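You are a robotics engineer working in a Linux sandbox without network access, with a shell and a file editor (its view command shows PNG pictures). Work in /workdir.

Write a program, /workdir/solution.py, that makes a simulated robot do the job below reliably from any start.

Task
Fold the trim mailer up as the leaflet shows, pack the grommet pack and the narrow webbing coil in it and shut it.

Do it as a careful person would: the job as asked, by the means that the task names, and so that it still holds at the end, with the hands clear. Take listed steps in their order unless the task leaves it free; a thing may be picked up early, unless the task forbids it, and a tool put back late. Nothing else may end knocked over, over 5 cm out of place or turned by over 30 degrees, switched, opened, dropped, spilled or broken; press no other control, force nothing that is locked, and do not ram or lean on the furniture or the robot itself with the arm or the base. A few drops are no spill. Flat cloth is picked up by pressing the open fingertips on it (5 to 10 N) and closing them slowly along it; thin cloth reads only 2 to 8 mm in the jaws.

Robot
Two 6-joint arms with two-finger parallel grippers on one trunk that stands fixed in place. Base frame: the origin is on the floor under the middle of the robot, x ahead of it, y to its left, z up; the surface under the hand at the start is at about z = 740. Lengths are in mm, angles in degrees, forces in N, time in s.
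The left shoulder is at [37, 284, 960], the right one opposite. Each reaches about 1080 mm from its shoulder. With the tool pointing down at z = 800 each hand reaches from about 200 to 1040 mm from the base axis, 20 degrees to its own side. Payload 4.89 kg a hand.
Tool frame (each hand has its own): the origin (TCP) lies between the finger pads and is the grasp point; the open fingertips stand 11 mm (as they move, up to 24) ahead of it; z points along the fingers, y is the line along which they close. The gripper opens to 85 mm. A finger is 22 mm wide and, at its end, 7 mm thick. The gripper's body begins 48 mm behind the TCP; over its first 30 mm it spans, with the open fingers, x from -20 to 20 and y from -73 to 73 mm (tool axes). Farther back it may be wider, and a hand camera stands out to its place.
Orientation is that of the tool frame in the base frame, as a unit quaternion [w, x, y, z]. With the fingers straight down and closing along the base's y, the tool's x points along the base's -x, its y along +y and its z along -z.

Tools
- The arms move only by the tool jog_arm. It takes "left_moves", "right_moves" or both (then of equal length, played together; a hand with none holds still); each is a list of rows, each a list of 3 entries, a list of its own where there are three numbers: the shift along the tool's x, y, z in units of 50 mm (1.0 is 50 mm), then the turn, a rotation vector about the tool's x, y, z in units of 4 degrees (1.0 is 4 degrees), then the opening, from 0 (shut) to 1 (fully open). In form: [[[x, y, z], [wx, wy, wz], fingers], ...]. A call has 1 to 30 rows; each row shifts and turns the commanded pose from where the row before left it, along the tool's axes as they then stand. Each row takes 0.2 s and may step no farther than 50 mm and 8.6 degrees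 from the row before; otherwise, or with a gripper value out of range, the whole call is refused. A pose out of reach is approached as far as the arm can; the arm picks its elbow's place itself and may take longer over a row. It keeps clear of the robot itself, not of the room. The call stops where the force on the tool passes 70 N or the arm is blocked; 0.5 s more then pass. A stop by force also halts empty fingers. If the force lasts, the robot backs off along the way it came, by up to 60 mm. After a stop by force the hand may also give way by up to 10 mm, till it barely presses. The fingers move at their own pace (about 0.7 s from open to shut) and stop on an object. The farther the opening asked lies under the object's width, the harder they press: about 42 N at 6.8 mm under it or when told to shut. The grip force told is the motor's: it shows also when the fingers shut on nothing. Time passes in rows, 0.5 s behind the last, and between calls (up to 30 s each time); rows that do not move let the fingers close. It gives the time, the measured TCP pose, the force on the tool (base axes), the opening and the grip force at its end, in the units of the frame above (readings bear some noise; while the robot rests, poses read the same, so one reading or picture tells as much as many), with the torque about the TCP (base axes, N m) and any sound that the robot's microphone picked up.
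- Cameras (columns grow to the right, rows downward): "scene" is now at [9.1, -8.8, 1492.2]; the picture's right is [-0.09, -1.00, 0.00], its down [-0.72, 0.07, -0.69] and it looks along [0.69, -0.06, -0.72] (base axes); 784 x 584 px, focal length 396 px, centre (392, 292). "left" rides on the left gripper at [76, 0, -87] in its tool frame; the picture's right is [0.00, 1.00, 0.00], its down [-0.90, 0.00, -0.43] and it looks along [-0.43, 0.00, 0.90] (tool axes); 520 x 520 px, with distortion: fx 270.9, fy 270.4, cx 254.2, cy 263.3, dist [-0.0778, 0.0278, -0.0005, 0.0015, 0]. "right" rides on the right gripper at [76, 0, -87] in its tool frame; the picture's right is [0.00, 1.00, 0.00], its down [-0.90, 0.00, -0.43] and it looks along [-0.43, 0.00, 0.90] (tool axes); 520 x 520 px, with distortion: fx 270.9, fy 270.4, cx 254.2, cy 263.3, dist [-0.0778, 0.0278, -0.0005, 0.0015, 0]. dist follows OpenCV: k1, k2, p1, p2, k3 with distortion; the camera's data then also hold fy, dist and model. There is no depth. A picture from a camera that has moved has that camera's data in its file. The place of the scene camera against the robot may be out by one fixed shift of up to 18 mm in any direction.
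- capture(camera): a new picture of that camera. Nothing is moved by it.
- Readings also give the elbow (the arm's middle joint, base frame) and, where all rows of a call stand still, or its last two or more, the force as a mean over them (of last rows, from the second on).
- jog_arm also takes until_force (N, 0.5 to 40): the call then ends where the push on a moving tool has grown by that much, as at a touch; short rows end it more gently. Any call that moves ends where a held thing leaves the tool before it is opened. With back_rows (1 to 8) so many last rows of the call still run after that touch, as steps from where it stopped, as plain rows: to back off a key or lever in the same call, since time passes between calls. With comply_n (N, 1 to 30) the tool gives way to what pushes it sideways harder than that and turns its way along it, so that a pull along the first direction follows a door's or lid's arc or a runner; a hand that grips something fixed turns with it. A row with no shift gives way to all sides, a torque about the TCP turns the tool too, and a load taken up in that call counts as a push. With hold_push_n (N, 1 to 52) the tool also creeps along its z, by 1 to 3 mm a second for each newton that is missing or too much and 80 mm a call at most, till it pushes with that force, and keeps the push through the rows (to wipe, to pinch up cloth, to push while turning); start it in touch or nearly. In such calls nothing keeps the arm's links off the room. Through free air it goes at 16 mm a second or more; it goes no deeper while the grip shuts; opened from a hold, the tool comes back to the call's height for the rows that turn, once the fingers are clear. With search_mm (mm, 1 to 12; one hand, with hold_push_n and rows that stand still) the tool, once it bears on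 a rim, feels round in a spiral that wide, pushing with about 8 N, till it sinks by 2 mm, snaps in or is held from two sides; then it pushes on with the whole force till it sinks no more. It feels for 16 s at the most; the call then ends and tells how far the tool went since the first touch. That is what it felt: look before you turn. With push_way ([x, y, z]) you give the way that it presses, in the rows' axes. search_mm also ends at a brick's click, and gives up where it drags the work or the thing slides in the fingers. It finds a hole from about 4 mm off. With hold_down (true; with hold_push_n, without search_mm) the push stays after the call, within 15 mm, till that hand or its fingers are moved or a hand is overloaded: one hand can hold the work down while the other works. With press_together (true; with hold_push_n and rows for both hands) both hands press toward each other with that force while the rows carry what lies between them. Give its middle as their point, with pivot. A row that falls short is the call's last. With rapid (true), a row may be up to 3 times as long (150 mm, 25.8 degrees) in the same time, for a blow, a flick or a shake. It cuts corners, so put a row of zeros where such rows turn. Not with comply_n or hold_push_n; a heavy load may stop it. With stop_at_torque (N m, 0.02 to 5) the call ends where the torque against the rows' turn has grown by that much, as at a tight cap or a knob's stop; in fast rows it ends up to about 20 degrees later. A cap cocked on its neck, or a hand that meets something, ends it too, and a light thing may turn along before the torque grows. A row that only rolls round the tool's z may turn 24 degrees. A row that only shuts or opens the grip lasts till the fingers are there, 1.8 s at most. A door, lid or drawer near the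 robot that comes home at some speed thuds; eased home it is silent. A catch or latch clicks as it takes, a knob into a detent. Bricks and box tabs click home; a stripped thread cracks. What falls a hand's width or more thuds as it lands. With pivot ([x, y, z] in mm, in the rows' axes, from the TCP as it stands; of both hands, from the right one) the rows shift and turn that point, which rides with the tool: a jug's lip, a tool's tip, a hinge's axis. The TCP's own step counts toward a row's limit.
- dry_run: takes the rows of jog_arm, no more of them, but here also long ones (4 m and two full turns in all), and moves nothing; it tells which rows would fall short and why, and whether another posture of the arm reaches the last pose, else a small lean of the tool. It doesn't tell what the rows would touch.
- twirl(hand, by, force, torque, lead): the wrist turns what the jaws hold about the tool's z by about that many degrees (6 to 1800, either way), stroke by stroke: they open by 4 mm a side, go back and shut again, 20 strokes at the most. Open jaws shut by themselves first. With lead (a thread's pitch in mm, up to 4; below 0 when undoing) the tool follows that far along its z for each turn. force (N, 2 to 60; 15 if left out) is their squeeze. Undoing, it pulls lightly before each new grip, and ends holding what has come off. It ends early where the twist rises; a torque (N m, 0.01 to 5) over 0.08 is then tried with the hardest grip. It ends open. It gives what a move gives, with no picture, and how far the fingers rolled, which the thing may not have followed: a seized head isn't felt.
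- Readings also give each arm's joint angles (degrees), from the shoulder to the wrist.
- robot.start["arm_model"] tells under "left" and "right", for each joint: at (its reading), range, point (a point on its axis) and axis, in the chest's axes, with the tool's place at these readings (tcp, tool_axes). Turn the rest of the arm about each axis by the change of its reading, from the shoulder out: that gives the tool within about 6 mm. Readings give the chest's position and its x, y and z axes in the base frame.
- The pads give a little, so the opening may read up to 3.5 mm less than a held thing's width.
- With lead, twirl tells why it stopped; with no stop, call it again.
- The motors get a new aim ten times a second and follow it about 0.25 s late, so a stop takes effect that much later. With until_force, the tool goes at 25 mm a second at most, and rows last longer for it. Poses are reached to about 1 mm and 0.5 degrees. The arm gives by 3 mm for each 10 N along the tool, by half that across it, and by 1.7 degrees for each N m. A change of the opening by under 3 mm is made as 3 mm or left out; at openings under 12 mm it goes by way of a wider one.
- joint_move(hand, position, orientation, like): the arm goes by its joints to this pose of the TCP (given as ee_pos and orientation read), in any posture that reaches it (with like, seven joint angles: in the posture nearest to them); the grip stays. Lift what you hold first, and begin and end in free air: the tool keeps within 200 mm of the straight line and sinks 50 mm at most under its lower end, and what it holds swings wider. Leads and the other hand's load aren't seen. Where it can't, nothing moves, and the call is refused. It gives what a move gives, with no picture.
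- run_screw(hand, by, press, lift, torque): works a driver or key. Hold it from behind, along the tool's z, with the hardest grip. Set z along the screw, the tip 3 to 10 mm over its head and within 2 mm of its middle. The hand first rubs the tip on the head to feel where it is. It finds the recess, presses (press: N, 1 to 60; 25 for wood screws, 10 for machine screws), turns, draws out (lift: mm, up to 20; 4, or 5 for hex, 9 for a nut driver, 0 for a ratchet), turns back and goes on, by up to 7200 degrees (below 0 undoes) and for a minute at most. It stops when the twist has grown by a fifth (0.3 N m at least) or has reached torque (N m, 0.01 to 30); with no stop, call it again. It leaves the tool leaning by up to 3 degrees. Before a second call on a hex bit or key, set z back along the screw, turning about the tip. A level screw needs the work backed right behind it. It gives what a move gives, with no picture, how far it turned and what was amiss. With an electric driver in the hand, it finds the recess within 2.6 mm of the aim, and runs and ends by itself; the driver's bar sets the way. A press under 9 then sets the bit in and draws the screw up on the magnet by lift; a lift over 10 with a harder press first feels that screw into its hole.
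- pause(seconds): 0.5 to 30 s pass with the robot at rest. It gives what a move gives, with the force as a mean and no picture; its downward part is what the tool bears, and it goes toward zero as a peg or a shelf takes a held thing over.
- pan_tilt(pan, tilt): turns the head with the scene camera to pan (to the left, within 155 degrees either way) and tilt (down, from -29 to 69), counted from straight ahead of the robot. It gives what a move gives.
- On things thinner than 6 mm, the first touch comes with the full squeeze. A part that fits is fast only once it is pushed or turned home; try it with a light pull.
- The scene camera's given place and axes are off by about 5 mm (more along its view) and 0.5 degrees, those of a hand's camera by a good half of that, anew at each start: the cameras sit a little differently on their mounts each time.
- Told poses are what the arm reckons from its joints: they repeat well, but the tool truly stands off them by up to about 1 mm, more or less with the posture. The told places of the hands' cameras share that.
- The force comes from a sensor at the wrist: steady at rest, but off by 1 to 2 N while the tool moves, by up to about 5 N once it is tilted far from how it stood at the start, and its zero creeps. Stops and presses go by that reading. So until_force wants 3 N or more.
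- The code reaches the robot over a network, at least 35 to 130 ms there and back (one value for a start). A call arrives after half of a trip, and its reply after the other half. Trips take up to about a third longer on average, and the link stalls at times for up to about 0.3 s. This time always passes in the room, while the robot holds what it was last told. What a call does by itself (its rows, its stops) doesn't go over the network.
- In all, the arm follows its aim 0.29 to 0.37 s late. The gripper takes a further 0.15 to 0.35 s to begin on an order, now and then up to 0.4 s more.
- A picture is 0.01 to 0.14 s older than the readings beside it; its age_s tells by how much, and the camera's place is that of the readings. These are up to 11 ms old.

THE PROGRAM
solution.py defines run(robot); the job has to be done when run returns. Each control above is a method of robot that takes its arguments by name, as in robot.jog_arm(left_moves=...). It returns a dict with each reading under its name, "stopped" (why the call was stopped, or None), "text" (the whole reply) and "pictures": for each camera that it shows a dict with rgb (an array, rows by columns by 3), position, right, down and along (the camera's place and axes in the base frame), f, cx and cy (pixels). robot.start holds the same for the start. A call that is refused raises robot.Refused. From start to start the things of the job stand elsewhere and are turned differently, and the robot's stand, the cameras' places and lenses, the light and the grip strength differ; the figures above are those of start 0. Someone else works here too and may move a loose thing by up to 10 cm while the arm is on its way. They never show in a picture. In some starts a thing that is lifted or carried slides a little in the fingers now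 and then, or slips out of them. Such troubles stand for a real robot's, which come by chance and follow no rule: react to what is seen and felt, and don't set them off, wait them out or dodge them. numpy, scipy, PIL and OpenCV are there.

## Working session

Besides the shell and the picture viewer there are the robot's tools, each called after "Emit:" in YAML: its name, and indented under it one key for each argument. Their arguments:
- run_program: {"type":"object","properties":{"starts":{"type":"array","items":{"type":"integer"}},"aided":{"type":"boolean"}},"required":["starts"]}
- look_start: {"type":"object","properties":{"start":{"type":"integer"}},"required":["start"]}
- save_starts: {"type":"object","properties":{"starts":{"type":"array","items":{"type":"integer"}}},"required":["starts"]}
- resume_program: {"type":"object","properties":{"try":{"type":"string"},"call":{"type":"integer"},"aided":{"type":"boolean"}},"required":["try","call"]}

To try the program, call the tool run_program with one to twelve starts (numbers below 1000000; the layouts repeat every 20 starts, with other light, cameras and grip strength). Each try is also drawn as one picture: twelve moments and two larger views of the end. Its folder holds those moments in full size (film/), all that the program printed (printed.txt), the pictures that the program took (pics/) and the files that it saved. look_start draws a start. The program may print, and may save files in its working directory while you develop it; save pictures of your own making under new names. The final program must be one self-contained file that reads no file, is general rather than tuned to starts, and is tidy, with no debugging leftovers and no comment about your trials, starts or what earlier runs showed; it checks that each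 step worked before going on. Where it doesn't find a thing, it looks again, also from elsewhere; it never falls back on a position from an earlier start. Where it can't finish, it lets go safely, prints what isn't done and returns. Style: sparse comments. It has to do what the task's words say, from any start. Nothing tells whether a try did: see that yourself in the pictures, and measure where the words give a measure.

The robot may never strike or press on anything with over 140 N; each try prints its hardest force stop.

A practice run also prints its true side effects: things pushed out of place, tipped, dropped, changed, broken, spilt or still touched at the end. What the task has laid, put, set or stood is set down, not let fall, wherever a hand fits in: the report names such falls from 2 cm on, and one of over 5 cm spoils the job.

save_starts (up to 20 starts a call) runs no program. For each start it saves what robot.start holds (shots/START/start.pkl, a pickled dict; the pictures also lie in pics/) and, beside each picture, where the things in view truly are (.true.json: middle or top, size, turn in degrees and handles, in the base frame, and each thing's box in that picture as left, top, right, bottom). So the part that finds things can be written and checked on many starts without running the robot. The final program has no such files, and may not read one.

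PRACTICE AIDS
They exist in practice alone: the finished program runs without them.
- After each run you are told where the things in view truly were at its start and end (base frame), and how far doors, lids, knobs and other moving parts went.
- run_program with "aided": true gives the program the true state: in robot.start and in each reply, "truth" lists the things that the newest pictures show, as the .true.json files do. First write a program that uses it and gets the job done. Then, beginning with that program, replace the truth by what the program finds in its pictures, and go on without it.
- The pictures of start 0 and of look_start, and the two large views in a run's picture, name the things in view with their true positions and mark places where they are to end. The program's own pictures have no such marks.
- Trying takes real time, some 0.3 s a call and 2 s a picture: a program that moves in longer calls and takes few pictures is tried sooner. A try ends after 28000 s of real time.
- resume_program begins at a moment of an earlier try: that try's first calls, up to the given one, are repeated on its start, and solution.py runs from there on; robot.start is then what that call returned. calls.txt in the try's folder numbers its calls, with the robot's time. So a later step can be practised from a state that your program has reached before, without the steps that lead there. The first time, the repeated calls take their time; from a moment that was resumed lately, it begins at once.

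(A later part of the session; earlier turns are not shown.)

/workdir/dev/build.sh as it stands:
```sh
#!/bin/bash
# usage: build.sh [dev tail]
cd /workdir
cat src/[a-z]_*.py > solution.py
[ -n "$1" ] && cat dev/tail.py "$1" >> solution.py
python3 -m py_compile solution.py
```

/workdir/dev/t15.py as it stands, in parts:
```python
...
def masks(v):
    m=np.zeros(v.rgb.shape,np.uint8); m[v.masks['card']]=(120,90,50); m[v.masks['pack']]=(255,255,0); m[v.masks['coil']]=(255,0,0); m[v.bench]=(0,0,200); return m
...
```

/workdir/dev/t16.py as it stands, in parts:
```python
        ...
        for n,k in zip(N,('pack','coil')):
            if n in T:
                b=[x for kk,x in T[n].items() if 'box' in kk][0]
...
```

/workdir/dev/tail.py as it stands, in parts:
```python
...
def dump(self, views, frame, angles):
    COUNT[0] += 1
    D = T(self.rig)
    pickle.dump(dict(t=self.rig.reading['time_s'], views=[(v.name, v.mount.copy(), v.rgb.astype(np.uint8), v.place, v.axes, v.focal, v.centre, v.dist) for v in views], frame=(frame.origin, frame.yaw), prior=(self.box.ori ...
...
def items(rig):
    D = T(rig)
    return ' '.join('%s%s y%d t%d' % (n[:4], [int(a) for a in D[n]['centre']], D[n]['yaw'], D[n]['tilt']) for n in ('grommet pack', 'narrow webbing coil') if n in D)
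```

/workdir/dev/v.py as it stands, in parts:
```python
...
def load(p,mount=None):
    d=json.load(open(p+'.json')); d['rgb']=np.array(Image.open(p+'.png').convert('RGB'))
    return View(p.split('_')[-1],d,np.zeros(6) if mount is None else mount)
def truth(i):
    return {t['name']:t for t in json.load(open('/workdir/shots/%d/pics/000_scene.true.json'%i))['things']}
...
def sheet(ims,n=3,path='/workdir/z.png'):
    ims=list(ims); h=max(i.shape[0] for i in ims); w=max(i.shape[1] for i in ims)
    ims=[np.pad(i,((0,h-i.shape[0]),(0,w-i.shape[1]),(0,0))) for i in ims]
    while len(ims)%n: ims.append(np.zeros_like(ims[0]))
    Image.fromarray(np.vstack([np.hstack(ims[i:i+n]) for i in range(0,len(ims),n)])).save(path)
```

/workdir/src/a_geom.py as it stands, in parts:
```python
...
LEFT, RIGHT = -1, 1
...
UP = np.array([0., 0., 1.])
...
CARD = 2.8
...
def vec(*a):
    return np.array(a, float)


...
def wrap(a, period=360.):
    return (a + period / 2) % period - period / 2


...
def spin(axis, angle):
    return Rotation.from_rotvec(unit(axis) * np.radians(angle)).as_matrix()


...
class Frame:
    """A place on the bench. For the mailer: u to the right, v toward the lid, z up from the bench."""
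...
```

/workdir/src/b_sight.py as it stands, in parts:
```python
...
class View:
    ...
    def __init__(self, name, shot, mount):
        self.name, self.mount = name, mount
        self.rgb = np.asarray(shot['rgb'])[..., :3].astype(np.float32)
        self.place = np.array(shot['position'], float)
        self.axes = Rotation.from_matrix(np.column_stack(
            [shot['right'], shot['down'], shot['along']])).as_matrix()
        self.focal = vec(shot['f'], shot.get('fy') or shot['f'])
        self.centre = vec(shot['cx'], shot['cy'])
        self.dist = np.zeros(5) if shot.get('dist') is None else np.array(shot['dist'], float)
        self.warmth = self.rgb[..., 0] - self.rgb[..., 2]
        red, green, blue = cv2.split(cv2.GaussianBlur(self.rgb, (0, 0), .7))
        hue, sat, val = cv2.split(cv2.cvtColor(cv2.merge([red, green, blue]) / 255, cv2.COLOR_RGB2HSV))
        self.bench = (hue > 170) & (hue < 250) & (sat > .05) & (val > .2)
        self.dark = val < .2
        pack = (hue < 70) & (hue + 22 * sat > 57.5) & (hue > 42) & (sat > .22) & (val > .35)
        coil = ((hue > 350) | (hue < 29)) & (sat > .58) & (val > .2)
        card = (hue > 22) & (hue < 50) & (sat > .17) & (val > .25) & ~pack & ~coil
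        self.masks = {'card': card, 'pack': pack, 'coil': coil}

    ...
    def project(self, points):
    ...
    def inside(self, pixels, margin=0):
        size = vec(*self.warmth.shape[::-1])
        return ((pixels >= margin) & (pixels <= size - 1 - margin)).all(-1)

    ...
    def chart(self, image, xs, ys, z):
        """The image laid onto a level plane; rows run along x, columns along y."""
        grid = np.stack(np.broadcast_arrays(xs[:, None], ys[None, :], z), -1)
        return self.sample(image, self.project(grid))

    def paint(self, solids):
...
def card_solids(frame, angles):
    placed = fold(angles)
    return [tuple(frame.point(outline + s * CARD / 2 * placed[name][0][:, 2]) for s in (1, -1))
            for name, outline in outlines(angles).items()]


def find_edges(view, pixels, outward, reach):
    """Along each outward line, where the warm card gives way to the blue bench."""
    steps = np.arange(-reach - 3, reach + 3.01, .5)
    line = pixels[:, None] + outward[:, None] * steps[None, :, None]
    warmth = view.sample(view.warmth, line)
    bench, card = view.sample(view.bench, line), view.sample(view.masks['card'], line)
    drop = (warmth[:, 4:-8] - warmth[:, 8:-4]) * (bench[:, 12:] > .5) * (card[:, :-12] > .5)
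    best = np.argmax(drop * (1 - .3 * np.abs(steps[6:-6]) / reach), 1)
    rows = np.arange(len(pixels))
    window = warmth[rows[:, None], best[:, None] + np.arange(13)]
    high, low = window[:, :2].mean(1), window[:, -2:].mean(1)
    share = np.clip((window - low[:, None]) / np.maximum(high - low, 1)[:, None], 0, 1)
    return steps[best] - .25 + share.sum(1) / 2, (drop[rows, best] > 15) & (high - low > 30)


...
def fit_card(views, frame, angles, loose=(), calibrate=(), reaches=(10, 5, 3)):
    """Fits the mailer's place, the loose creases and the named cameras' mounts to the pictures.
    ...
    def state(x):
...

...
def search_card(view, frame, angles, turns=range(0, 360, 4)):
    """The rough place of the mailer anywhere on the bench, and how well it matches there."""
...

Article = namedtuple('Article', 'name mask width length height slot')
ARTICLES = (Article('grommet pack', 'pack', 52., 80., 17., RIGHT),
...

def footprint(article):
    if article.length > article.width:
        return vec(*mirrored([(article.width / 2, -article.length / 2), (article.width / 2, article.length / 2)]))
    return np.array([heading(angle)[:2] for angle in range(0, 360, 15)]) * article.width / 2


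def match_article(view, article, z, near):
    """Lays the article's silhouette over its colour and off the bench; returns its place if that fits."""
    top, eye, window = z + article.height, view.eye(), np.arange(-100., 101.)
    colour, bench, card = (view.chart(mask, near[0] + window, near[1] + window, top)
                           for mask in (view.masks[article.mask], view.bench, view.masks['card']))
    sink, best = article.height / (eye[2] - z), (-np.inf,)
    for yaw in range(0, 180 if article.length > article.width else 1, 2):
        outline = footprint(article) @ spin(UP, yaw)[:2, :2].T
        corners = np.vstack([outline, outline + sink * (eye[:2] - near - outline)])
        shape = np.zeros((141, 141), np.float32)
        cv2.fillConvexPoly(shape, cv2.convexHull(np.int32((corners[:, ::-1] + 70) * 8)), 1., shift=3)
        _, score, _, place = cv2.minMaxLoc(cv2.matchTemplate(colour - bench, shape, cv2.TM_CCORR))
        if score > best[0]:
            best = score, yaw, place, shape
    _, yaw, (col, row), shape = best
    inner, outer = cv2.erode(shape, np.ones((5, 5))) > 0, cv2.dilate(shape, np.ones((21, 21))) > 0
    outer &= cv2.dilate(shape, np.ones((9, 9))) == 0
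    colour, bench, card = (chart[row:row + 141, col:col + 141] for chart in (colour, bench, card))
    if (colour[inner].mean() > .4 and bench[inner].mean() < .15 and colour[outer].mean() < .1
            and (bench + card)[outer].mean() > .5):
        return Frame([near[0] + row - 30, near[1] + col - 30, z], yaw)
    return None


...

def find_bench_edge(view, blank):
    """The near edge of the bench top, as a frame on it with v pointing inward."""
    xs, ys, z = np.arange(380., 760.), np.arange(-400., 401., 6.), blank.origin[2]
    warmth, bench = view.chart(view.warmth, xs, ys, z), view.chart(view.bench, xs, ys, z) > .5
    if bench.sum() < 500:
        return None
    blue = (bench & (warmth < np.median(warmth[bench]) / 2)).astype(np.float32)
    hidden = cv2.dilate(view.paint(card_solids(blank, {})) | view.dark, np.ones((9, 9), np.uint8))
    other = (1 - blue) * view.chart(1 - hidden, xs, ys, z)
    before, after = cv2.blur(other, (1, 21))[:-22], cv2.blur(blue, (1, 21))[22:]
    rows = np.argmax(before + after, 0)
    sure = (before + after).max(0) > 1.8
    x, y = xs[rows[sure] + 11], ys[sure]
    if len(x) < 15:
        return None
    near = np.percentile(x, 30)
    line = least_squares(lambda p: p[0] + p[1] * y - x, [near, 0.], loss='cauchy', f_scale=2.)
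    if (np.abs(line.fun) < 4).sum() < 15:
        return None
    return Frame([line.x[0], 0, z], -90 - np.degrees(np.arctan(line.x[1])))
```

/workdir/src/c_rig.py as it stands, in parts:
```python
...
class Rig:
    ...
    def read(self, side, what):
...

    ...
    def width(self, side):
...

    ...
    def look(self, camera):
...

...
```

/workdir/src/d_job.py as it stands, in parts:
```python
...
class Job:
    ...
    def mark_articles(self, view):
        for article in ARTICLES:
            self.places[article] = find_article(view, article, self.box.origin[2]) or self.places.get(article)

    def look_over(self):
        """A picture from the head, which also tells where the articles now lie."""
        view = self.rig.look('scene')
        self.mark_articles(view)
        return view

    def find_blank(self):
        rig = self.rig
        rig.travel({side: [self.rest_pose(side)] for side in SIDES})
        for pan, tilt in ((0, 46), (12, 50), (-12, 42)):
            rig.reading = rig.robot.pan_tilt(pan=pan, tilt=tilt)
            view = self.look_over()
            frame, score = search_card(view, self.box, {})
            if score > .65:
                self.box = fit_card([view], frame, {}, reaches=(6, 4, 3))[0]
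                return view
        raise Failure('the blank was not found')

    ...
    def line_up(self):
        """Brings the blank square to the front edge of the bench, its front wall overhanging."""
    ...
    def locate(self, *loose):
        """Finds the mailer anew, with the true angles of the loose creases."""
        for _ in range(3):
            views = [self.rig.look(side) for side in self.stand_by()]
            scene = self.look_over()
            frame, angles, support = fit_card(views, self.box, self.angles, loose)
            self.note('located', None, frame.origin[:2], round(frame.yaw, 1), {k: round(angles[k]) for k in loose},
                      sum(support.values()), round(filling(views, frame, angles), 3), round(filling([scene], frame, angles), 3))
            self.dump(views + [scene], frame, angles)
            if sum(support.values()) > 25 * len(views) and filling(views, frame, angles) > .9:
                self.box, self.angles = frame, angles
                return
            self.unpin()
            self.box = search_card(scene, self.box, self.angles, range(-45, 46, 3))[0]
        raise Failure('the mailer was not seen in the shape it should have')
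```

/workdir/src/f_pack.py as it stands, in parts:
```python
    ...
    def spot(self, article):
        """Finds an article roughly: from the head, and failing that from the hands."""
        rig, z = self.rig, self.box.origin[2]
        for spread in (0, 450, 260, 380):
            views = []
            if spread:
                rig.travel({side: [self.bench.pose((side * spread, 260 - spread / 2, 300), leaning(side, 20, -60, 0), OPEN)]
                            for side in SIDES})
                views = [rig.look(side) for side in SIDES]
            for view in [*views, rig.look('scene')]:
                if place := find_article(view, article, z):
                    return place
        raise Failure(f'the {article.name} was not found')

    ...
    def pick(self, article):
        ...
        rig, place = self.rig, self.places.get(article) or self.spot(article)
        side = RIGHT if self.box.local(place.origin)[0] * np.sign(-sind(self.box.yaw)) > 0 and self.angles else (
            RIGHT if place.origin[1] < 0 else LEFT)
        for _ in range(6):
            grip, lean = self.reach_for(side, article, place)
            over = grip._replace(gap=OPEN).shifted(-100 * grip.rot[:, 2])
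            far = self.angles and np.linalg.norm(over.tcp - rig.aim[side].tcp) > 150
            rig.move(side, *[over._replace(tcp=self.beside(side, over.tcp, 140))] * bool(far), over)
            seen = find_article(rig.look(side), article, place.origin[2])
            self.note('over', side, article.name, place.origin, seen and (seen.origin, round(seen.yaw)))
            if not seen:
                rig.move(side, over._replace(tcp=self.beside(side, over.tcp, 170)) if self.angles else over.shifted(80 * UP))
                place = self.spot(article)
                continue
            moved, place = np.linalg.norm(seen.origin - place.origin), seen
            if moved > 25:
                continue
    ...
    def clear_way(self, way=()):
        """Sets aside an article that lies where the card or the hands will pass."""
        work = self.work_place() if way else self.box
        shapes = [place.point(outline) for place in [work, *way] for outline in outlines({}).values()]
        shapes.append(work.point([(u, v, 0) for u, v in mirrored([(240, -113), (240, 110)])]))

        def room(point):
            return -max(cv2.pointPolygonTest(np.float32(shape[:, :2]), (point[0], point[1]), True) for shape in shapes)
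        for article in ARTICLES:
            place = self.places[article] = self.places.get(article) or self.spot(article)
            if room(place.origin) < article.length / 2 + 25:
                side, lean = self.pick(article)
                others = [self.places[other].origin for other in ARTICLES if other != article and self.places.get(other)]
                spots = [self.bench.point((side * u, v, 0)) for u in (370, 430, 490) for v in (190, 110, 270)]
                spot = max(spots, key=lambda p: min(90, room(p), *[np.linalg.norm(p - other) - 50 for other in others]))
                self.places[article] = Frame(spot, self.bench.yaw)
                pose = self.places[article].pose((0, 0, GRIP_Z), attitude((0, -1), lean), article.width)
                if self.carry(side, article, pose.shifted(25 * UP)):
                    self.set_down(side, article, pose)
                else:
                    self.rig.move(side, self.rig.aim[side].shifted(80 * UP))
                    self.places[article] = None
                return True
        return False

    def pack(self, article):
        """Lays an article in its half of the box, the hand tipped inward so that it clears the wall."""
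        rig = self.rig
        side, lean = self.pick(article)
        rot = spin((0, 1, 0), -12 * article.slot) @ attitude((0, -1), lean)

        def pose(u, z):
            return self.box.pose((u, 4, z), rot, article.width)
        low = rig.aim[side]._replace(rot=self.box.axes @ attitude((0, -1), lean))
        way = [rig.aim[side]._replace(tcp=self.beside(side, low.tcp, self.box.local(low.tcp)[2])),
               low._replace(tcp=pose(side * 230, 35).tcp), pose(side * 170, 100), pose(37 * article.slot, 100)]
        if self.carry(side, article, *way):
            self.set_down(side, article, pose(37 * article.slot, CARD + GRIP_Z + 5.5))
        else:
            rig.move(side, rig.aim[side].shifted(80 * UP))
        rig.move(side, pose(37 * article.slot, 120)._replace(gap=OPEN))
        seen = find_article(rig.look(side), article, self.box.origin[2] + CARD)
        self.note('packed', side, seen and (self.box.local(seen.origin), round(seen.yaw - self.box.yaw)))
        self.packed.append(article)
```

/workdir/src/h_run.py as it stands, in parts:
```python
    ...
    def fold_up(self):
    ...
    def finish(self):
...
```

View /workdir/z.png

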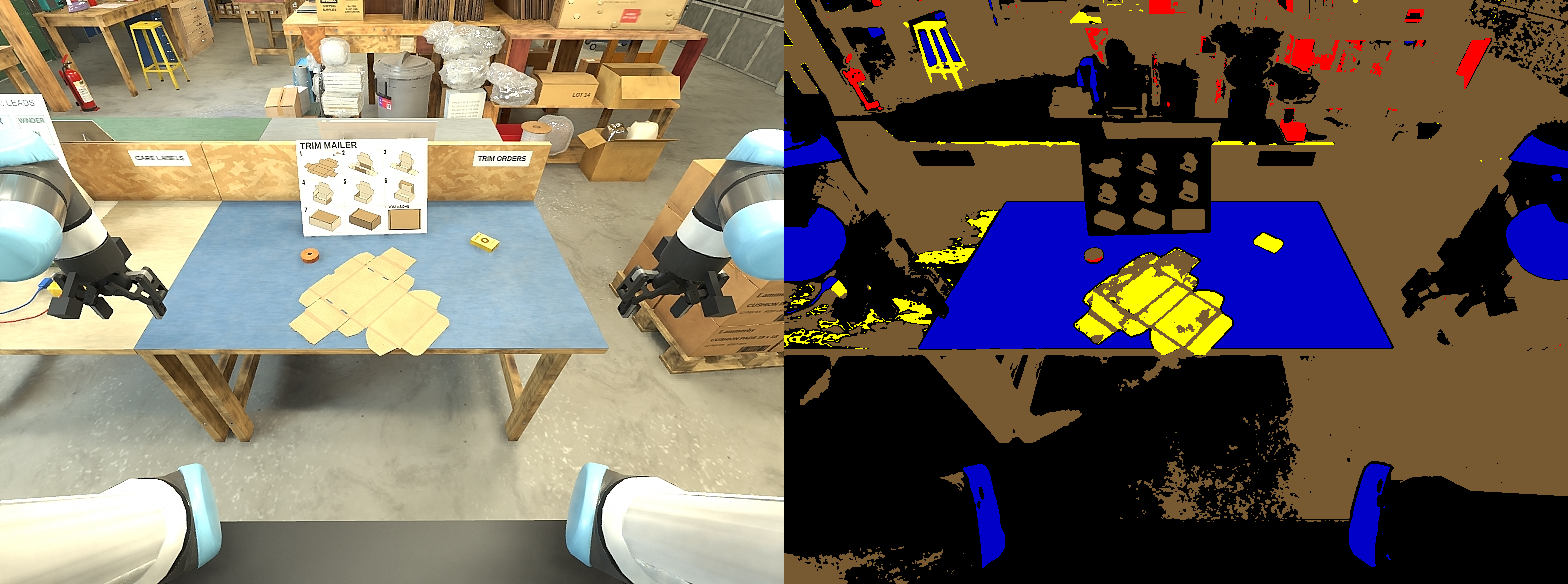

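```bash
cd /workdir; python3 -c "
import json;print([t for t in json.load(open('shots/29/pics/000_scene.true.json'))['things'] if 'grom' in t['name']])"
cat > dev/plot.py <<'E'
import numpy as np,cv2
from PIL import Image
class Plot:
    def __init__(s,title,xl,yl,W=520,H=420):
        s.im=np.full((H,W,3),255,np.uint8); s.xl,s.yl,s.W,s.H=xl,yl,W,H
        for t in np.linspace(0,1,6):
            x=xl[0]+(xl[1]-xl[0])*t; y=yl[0]+(yl[1]-yl[0])*t
            cv2.line(s.im,s.p(x,yl[0]),s.p(x,yl[1]),(225,)*3); cv2.line(s.im,s.p(xl[0],y),s.p(xl[1],y),(225,)*3)
            cv2.putText(s.im,'%.3g'%x,(s.p(x,0)[0]-12,H-5),0,.4,(0,0,0)); cv2.putText(s.im,'%.3g'%y,(0,s.p(0,y)[1]+4),0,.4,(0,0,0))
        cv2.putText(s.im,title,(60,14),0,.5,(0,0,0))
    def p(s,x,y): return int(40+(x-s.xl[0])/(s.xl[1]-s.xl[0])*(s.W-60)),int(s.H-22-(y-s.yl[0])/(s.yl[1]-s.yl[0])*(s.H-42))
    def dot(s,x,y,c,r=2,fill=-1): cv2.circle(s.im,s.p(x,y),r,c,fill)
    def line(s,xs,ys,c): cv2.polylines(s.im,[np.int32([s.p(x,y) for x,y in zip(xs,ys)])],False,c,1,cv2.LINE_AA)
def show(ps,n=3):
    ims=[p.im for p in ps]
    while len(ims)%n: ims.append(ims[0]*0)
    Image.fromarray(np.vstack([np.hstack(ims[i:i+n]) for i in range(0,len(ims),n)])).save('/workdir/z.png')
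E
```

```text
[{'name': 'grommet pack', 'centre': [970.0, -309.0, 748.0], 'size': [52.0, 80.0, 17.0], 'yaw': -40.0, 'tilt': 0, 'foot_top_z': [740.0, 757.0], 'box': [478, 248, 507, 269]}]
```

```bash
cd /workdir; sed -i "s/            if n in T:/            if n in T and 'box' in T[n]:/" dev/t16.py; python3 dev/t16.py; cat > dev/t17.py <<'E'
import pickle
exec(open('/workdir/dev/plot.py').read())
out=pickle.load(open('/workdir/dev/col.pkl','rb'))
hsv=lambda a: cv2.cvtColor(a[None].astype(np.float32)/255,cv2.COLOR_RGB2HSV)[0]
ax=[Plot('hue/sat',(0,75),(0,1)),Plot('val/sat',(0,1),(0,1)),Plot('bench hue/sat',(170,270),(0,1)),Plot('rel to card',(-30,20),(-.3,.7)),Plot('val/hue',(0,1),(0,75)),Plot('bench hue/card hue',(190,240),(20,70))]
C={'card':(0,0,0),'pack':(200,170,0),'coil':(255,0,0),'bench':(0,0,255)}
for r in out:
    med={k:np.median(hsv(r[k]),0) for k in C if k in r and len(r[k])>30}
    mk=(3,1) if r['cam']=='scene' else (2,-1)
    for k,m in med.items():
        if k=='bench': ax[2].dot(m[0],m[1],C[k],*mk); continue
        ax[0].dot(m[0],m[1],C[k],*mk); ax[1].dot(m[2],m[1],C[k],*mk); ax[4].dot(m[2],m[0],C[k],*mk)
        if k!='card' and 'card' in med: ax[3].dot(m[0]-med['card'][0],m[1]-med['card'][1],C[k],*mk)
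    if 'card' in med:
        h=hsv(r['card']); 
        for q in (1,99):
            p=np.percentile(h,q,axis=0)-med['card']; ax[3].dot(p[0],p[1],(0,160,0),1)
        if 'bench' in med: ax[5].dot(med['bench'][0],med['card'][0],(0,0,0),*mk)
show(ax)
E
python3 dev/t17.py
```

```text
(no output)
```

View /workdir/z.png

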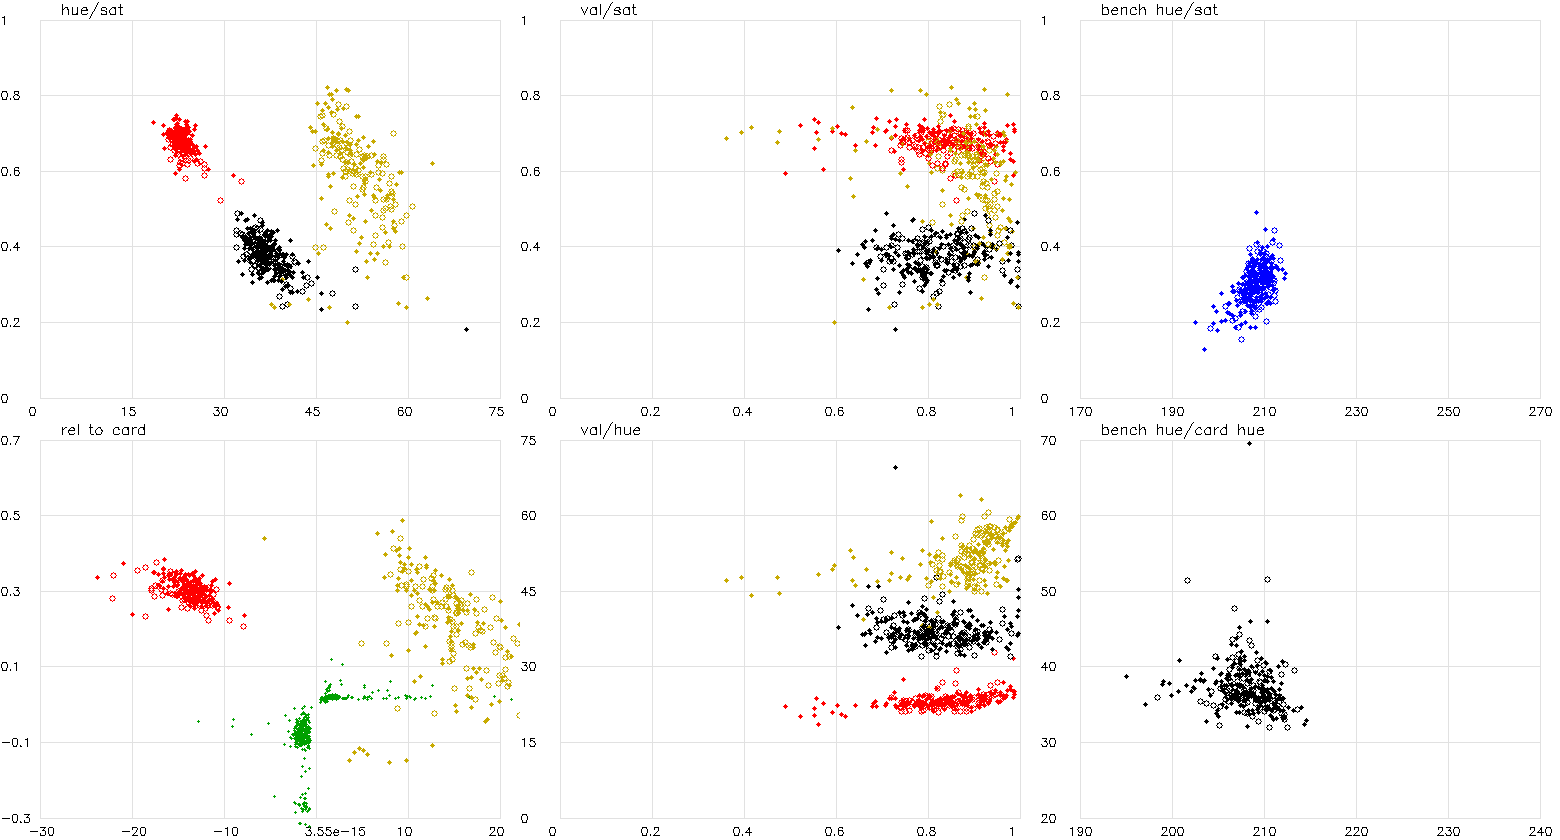

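```bash
cd /workdir; python3 - <<'E'
s=open('src/b_sight.py').read()
a=s.index("        hue, sat, val = cv2.split(cv2.cvtColor"); b=s.index("    def eye")
s=s[:a]+'''        self.hue, self.sat, val = cv2.split(cv2.cvtColor(smooth / 255, cv2.COLOR_RGB2HSV))
        self.dark = val < .2
        self.bench = (self.hue > 170) & (self.hue < 250) & (self.sat > .05) & ~self.dark
        self.warm = (self.hue > 8) & (self.hue < 80) & (self.sat > .12) & ~self.dark

'''+s[b:]
s=s.replace("        red, green, blue = cv2.split(cv2.GaussianBlur(self.rgb, (0, 0), .7))\n","        smooth = cv2.GaussianBlur(self.rgb, (0, 0), .7)\n")
s=s.replace("view.masks['card']","view.warm")
a=s.index("Article = namedtuple"); b=s.index("def footprint")
s=s[:a]+'''Article = namedtuple('Article', 'name width length height slot')
ARTICLES = (Article('grommet pack', 52., 80., 17., RIGHT), Article('webbing coil', 56., 56., 16., LEFT))


'''+s[b:]
a=s.index("def match_article"); b=s.index("def find_bench_edge")
s=s[:a]+'''def match_article(view, thing, ground, article, z, near):
    """Lays the article's silhouette over a thing and off the ground round it; returns its place if that fits."""
    top, eye, window = z + article.height, view.eye(), np.arange(-100., 101.)
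    thing, ground = (view.chart(mask, near[0] + window, near[1] + window, top) for mask in (thing, ground))
    sink, best = article.height / (eye[2] - z), (-np.inf,)
    for yaw in range(0, 180 if article.length > article.width else 1, 2):
        outline = footprint(article) @ spin(UP, yaw)[:2, :2].T
        corners = np.vstack([outline, outline + sink * (eye[:2] - near - outline)])
        shape = np.zeros((141, 141), np.float32)
        cv2.fillConvexPoly(shape, cv2.convexHull(np.int32((corners[:, ::-1] + 70) * 8)), 1., shift=3)
        _, score, _, place = cv2.minMaxLoc(cv2.matchTemplate(thing - ground, shape, cv2.TM_CCORR))
        if score > best[0]:
            best = score, yaw, place, shape
    _, yaw, (col, row), shape = best
    inner, outer = cv2.erode(shape, np.ones((5, 5))) > 0, cv2.dilate(shape, np.ones((21, 21))) > 0
    outer &= cv2.dilate(shape, np.ones((7, 7))) == 0
    thing, ground = (chart[row:row + 141, col:col + 141] for chart in (thing, ground))
    print('      m',article.name,near,thing[inner].mean().round(2),ground[inner].mean().round(2),thing[outer].mean().round(2),ground[outer].mean().round(2)) if DEBUG else 0
    if thing[inner].mean() > .5 and ground[inner].mean() < .1 and thing[outer].mean() < .08 and ground[outer].mean() > .4:
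        return Frame([near[0] + row - 30, near[1] + col - 30, z], yaw)
    return None


def find_article(view, article, frame, angles):
    """The place of an article lying flat on the bench beside the mailer, with u across its width."""
    mailer = cv2.dilate(view.paint(card_solids(frame, angles)), np.ones((5, 5), np.uint8)) > 0
    orange = (view.hue < 39) & (view.sat > .4)
    thing, z = view.warm & ~mailer & (orange if article.length == article.width else ~orange), frame.origin[2]
    xs, ys = np.arange(480., 1140., 3), np.arange(-660., 660., 3)
    seen, bench = (view.chart(mask, xs, ys, z + article.height) for mask in (thing, view.bench))
    seen = cv2.blur(seen, (17, 17)) * np.minimum(cv2.blur(bench, (51, 51)), .5)
    for _ in range(4):
        _, share, _, (col, row) = cv2.minMaxLoc(seen)
        if share > .08 and (place := match_article(view, thing, view.bench, article, z, vec(xs[row], ys[col]))):
            return place
        cv2.circle(seen, (col, row), 18, 0, -1)
    return None


DEBUG = 0


'''+s[b:]
open('src/b_sight.py','w').write(s)
E
cat > dev/t14.py <<'E'
exec(open('/workdir/dev/v.py').read())
from multiprocessing import Pool
N=('grommet pack','narrow webbing coil')
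def one(i):
    D=truth(i); V={}
    for cam in ('left','right'):
        V[cam]={t['name']:t for t in json.load(open('/workdir/shots/%d/pics/000_%s.true.json'%(i,cam)))['things']}
        for n,t in V[cam].items(): D.setdefault(n,t)
    m=D['trim mailer']; F=Frame([*m['centre'][:2],740],m['yaw'])
    v=load('/workdir/shots/%d/pics/000_scene'%i); o=[]
    f,s=search_card(v,Frame([700,0,740],0),{}); f=fit_card([v],f,{},reaches=(6,4,3))[0]
    v.mount[:3]+=(F.origin-f.origin)@v.axes
    msg=[]
    if s<.7 or np.linalg.norm(f.origin-F.origin)>35 or abs(wrap(f.yaw-F.yaw))>3: msg.append('card %.2f %s %.1f'%(s,f.origin-F.origin,wrap(f.yaw-F.yaw)))
    for cam in ('scene','left','right'):
        w=v if cam=='scene' else load('/workdir/shots/%d/pics/000_%s'%(i,cam))
        for a,n in zip(ARTICLES,N):
            p=find_article(w,a,F,{})
            if n not in D: 
                continue
            px=w.project(vec(*D[n]['centre'])); vis=w.inside(px,45 if cam!='scene' else 0) and not w.dark[int(px[1])-20:int(px[1])+20,int(px[0])-25:int(px[0])+25].mean()>.1
            if p is None:
                if vis: msg.append('%s %s missed'%(cam,n))
            else:
                e=np.linalg.norm(p.origin[:2]-D[n]['centre'][:2])
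                if e>13 or (a.slot>0 and abs(wrap(p.yaw-D[n]['yaw'],180))>7): msg.append('%s %s off %.0f %.0f'%(cam,n,e,wrap(p.yaw-D[n]['yaw'],180)))
    return i,s,msg
if __name__=='__main__':
    cv2.setNumThreads(1)
    with Pool(4) as P: R=P.map(one,range(100))
    print(np.percentile([r[1] for r in R],[0,5,50]))
    for i,s,m in R:
        if m: print(i,m)
E
nproc; time python3 dev/t14.py
```

```text
2
[0.72 0.77 0.85]
0 ['scene grommet pack missed']
16 ['scene narrow webbing coil off 15 87']
27 ['left grommet pack off 711 44']
35 ['left grommet pack off 725 40']
42 ['scene grommet pack missed']
54 ['scene grommet pack missed']
75 ['left grommet pack off 760 44']
89 ['scene grommet pack off 14 0']
91 ['left grommet pack off 14 1']
93 ['scene grommet pack missed']
94 ['scene grommet pack missed']
real	1m19.880s
user	2m35.647s
sys	0m1.407s
```

```bash
cd /workdir; cat > dev/t15.py <<'E'
exec(open('/workdir/dev/v.py').read())
DEBUG=1
ims=[]
for i,cam in ((0,'scene'),(42,'scene'),(54,'scene'),(93,'scene'),(27,'left'),(75,'left')):
    D=truth(i); m=D['trim mailer']; F=Frame([*m['centre'][:2],740],m['yaw'])
    v=load('/workdir/shots/%d/pics/000_%s'%(i,cam))
    if cam=='scene':
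        f,s=search_card(v,Frame([700,0,740],0),{}); f=fit_card([v],f,{},reaches=(6,4,3))[0]; v.mount[:3]+=(F.origin-f.origin)@v.axes
    print(i,D['grommet pack']['centre']); find_article(v,ARTICLES[0],F,{})
    im=v.rgb.astype(np.uint8)
    if cam=='scene':
        c=v.project(vec(*D['grommet pack']['centre'])).astype(int); im=cv2.resize(im[c[1]-40:c[1]+40,c[0]-40:c[0]+40],(400,400),interpolation=cv2.INTER_NEAREST)
    else: im=cv2.resize(im,(400,400))
    ims.append(im)
sheet(ims,3)
E
python3 dev/t15.py
```

```text
0 [831.0, -257.0, 748.0]
      m grommet pack [ 828. -255.] 0.97 0.0 0.09 0.74
      m grommet pack [918. 612.] 1.0 0.0 0.93 0.04
      m grommet pack [1032.  246.] 1.0 0.0 0.48 0.23
      m grommet pack [816. 396.] 0.73 0.01 0.11 0.39
42 [939.0, -340.0, 748.0]
      m grommet pack [ 921. -324.] 0.98 0.0 0.09 0.79
      m grommet pack [1047.  156.] 0.98 0.0 0.41 0.13
      m grommet pack [ 633. -660.] 0.99 0.0 0.47 0.21
      m grommet pack [ 570. -660.] 1.0 0.0 0.72 0.09
54 [850.0, -407.0, 748.0]
      m grommet pack [ 855. -414.] 1.0 0.0 0.11 0.68
      m grommet pack [1035.   42.] 0.99 0.0 0.47 0.09
      m grommet pack [ 573. -660.] 1.0 0.0 0.79 0.04
      m grommet pack [ 807. -387.] 0.95 0.01 0.25 0.67
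93 [839.0, -225.0, 748.0]
      m grommet pack [ 825. -225.] 1.0 0.0 0.1 0.65
      m grommet pack [960. 618.] 1.0 0.0 0.87 0.03
      m grommet pack [999. 657.] 1.0 0.0 0.92 0.02
      m grommet pack [ 630. -615.] 1.0 0.0 0.69 0.07
27 [955.0, -186.0, 748.0]
      m grommet pack [861. 510.] 0.68 0.01 0.06 0.46
75 [773.0, -347.0, 748.0]
      m grommet pack [774. 405.] 0.58 0.01 0.04 0.49
```

View /workdir/z.png

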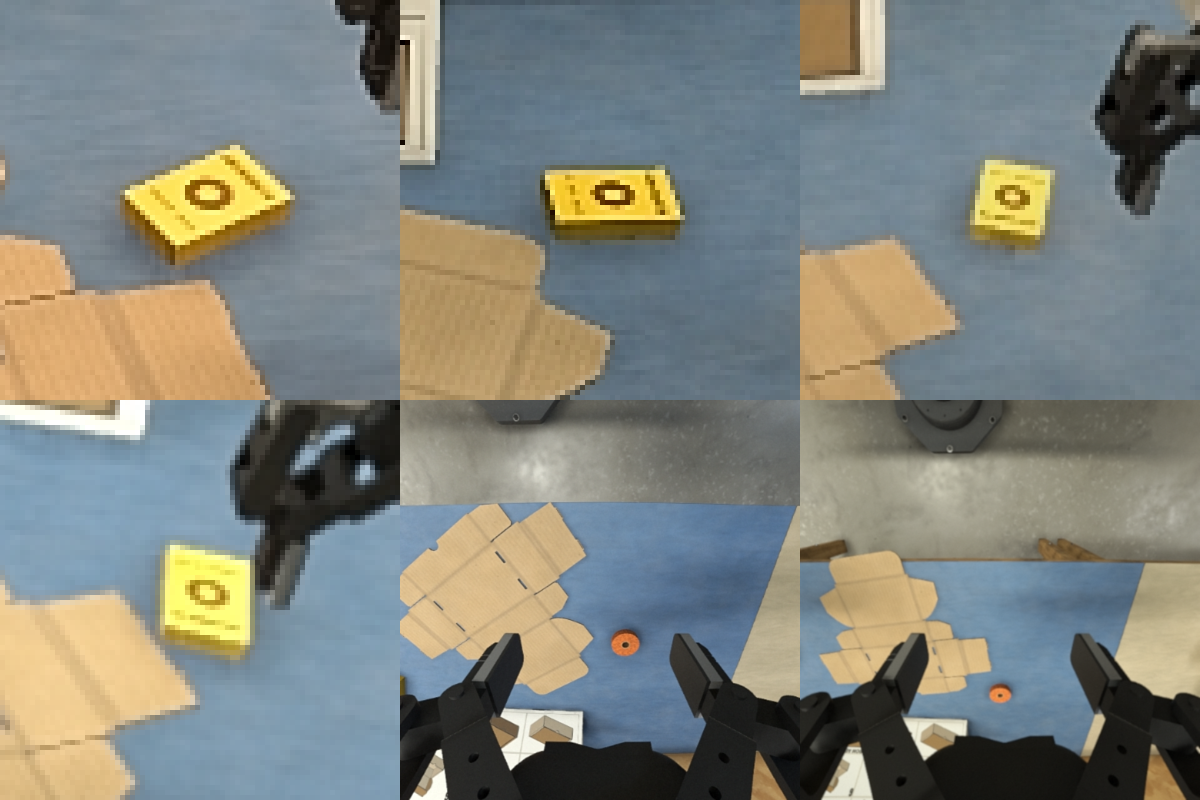

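```bash
cd /workdir; cat > dev/t15.py <<'E'
exec(open('/workdir/dev/v.py').read())
ims=[]
for i in range(20):
    D=truth(i); m=D['trim mailer']; F=Frame([*m['centre'][:2],740],m['yaw'])
    v=load('/workdir/shots/%d/pics/000_scene'%i)
    f,s=search_card(v,Frame([700,0,740],0),{}); f=fit_card([v],f,{},reaches=(6,4,3))[0]; v.mount[:3]+=(F.origin-f.origin)@v.axes
    xs,ys=np.arange(1300,450,-4.),np.arange(900,-900,-4.)
    im=np.dstack([v.chart(v.rgb[...,k],xs,ys,740) for k in range(3)]).astype(np.uint8).copy()
    for y in (-600,-400,0,400,600): im[::3,int((900-y)/4)]=(255,0,0)
    cv2.putText(im,str(i),(5,20),0,.7,(255,255,255),2); ims.append(im)
sheet(ims,4)
E
python3 dev/t15.py
```

```text
(no output)
```

View /workdir/z.png

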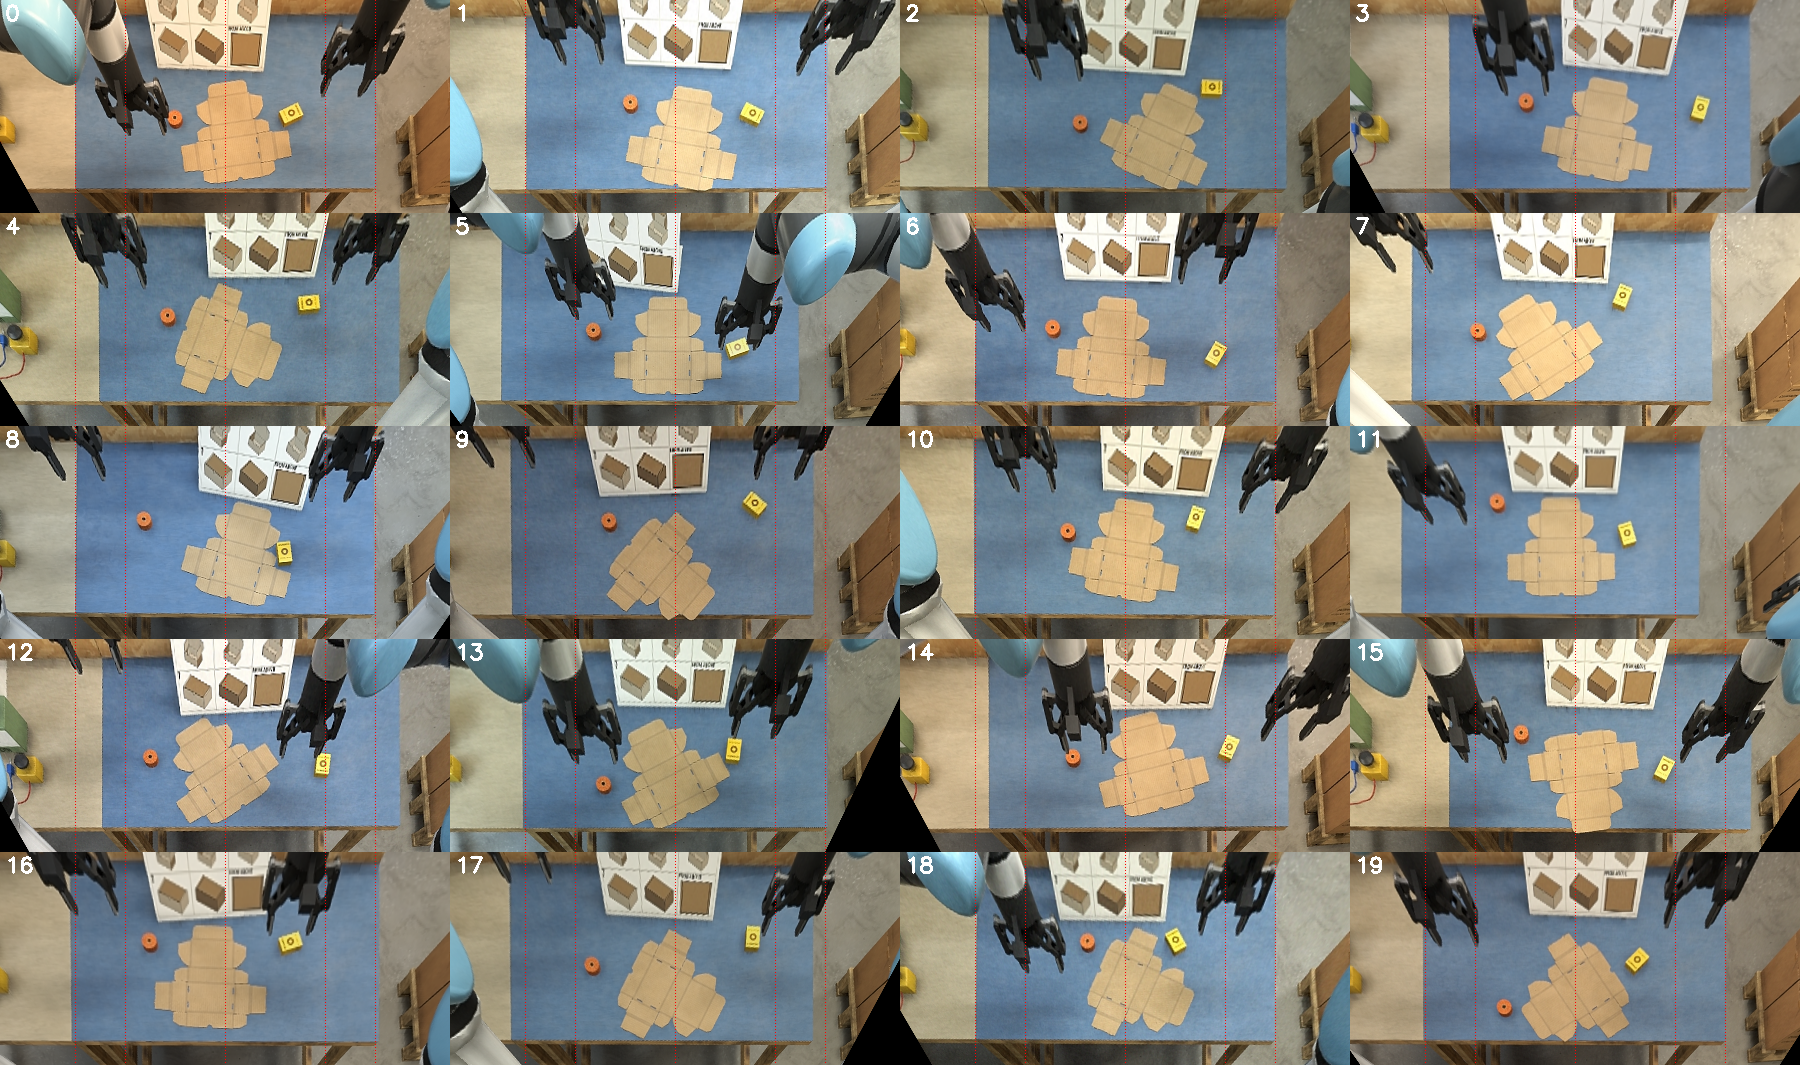

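```bash
cd /workdir; python3 - <<'E'
s=open('src/b_sight.py').read()
s=s.replace('''def match_article(view, thing, ground, article, z, near):
    """Lays the article's silhouette over a thing and off the ground round it; returns its place if that fits."""''','''def match_article(view, thing, mailer, article, z, near):
    """Lays the article's silhouette over a thing on the bench; returns its place if that fits."""''')
s=s.replace('''    thing, ground = (view.chart(mask, near[0] + window, near[1] + window, top) for mask in (thing, ground))
''','''    thing, bench, ground = (view.chart(mask, near[0] + window, near[1] + window, top)
                            for mask in (thing, view.bench, view.bench | mailer))
''')
s=s.replace("cv2.matchTemplate(thing - ground, shape","cv2.matchTemplate(thing - bench, shape")
a=s.index("    thing, ground = (chart[row"); b=s.index("        return Frame([near[0] + row")
s=s[:a]+'''    thing, bench, ground = (chart[row:row + 141, col:col + 141] for chart in (thing, bench, ground))
    if thing[inner].mean() > .5 and bench[inner].mean() < .1 and thing[outer].mean() < .2 and ground[outer].mean() > .6:
'''+s[b:]
s=s.replace("match_article(view, thing, view.bench, article","match_article(view, thing, mailer, article").replace("DEBUG = 0\n\n\n","")
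open('src/b_sight.py','w').write(s)
s=open('src/d_job.py').read()
s=s.replace("find_article(view, article, self.box.origin[2])","find_article(view, article, self.box, self.angles)")
s=s.replace('''            view = self.look_over()
            frame, score = search_card''','''            view = rig.look('scene')
            frame, score = search_card''')
s=s.replace('''                self.box = fit_card([view], frame, {}, reaches=(6, 4, 3))[0]
''','''                self.box = fit_card([view], frame, {}, reaches=(6, 4, 3))[0]
                self.mark_articles(view)
''').replace("if score > .65:","if score > .6:")
a=s.index('    def look_over'); b=s.index('    def find_blank')
s=s[:a]+s[b:]
s=s.replace("            scene = self.look_over()\n","            scene = self.rig.look('scene')\n").replace("                self.box, self.angles = frame, angles\n                return\n","                self.box, self.angles = frame, angles\n                return self.mark_articles(scene)\n")
open('src/d_job.py','w').write(s)
s=open('src/f_pack.py').read()
s=s.replace("rig, z = self.rig, self.box.origin[2]","rig = self.rig").replace("find_article(view, article, z)","find_article(view, article, self.box, self.angles)")
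s=s.replace("find_article(rig.look(side), article, place.origin[2])","find_article(rig.look(side), article, self.box, self.angles)")
s=s.replace("(370, 430, 490)","(370, 430)")
a=s.index("        seen = find_article(rig.look(side), article, self.box.origin[2] + CARD)"); b=s.index("        self.packed.append")
s=s[:a]+"        self.dump([rig.look(side)], self.box, self.angles)\n"+s[b:]
open('src/f_pack.py','w').write(s)
E
python3 dev/t14.py
cat > dev/e1.py <<'E'

@guarded
def run(job, rig):
    job.line_up()
    state(job)
    job.fold_up()
    job.finish()
    print(items(rig))
E
dev/build.sh dev/e1.py
```

```text
[0.72 0.77 0.85]
16 ['scene narrow webbing coil off 15 87']
54 ['scene grommet pack off 3 8']
89 ['scene grommet pack off 14 0']
94 ['scene grommet pack missed']
```

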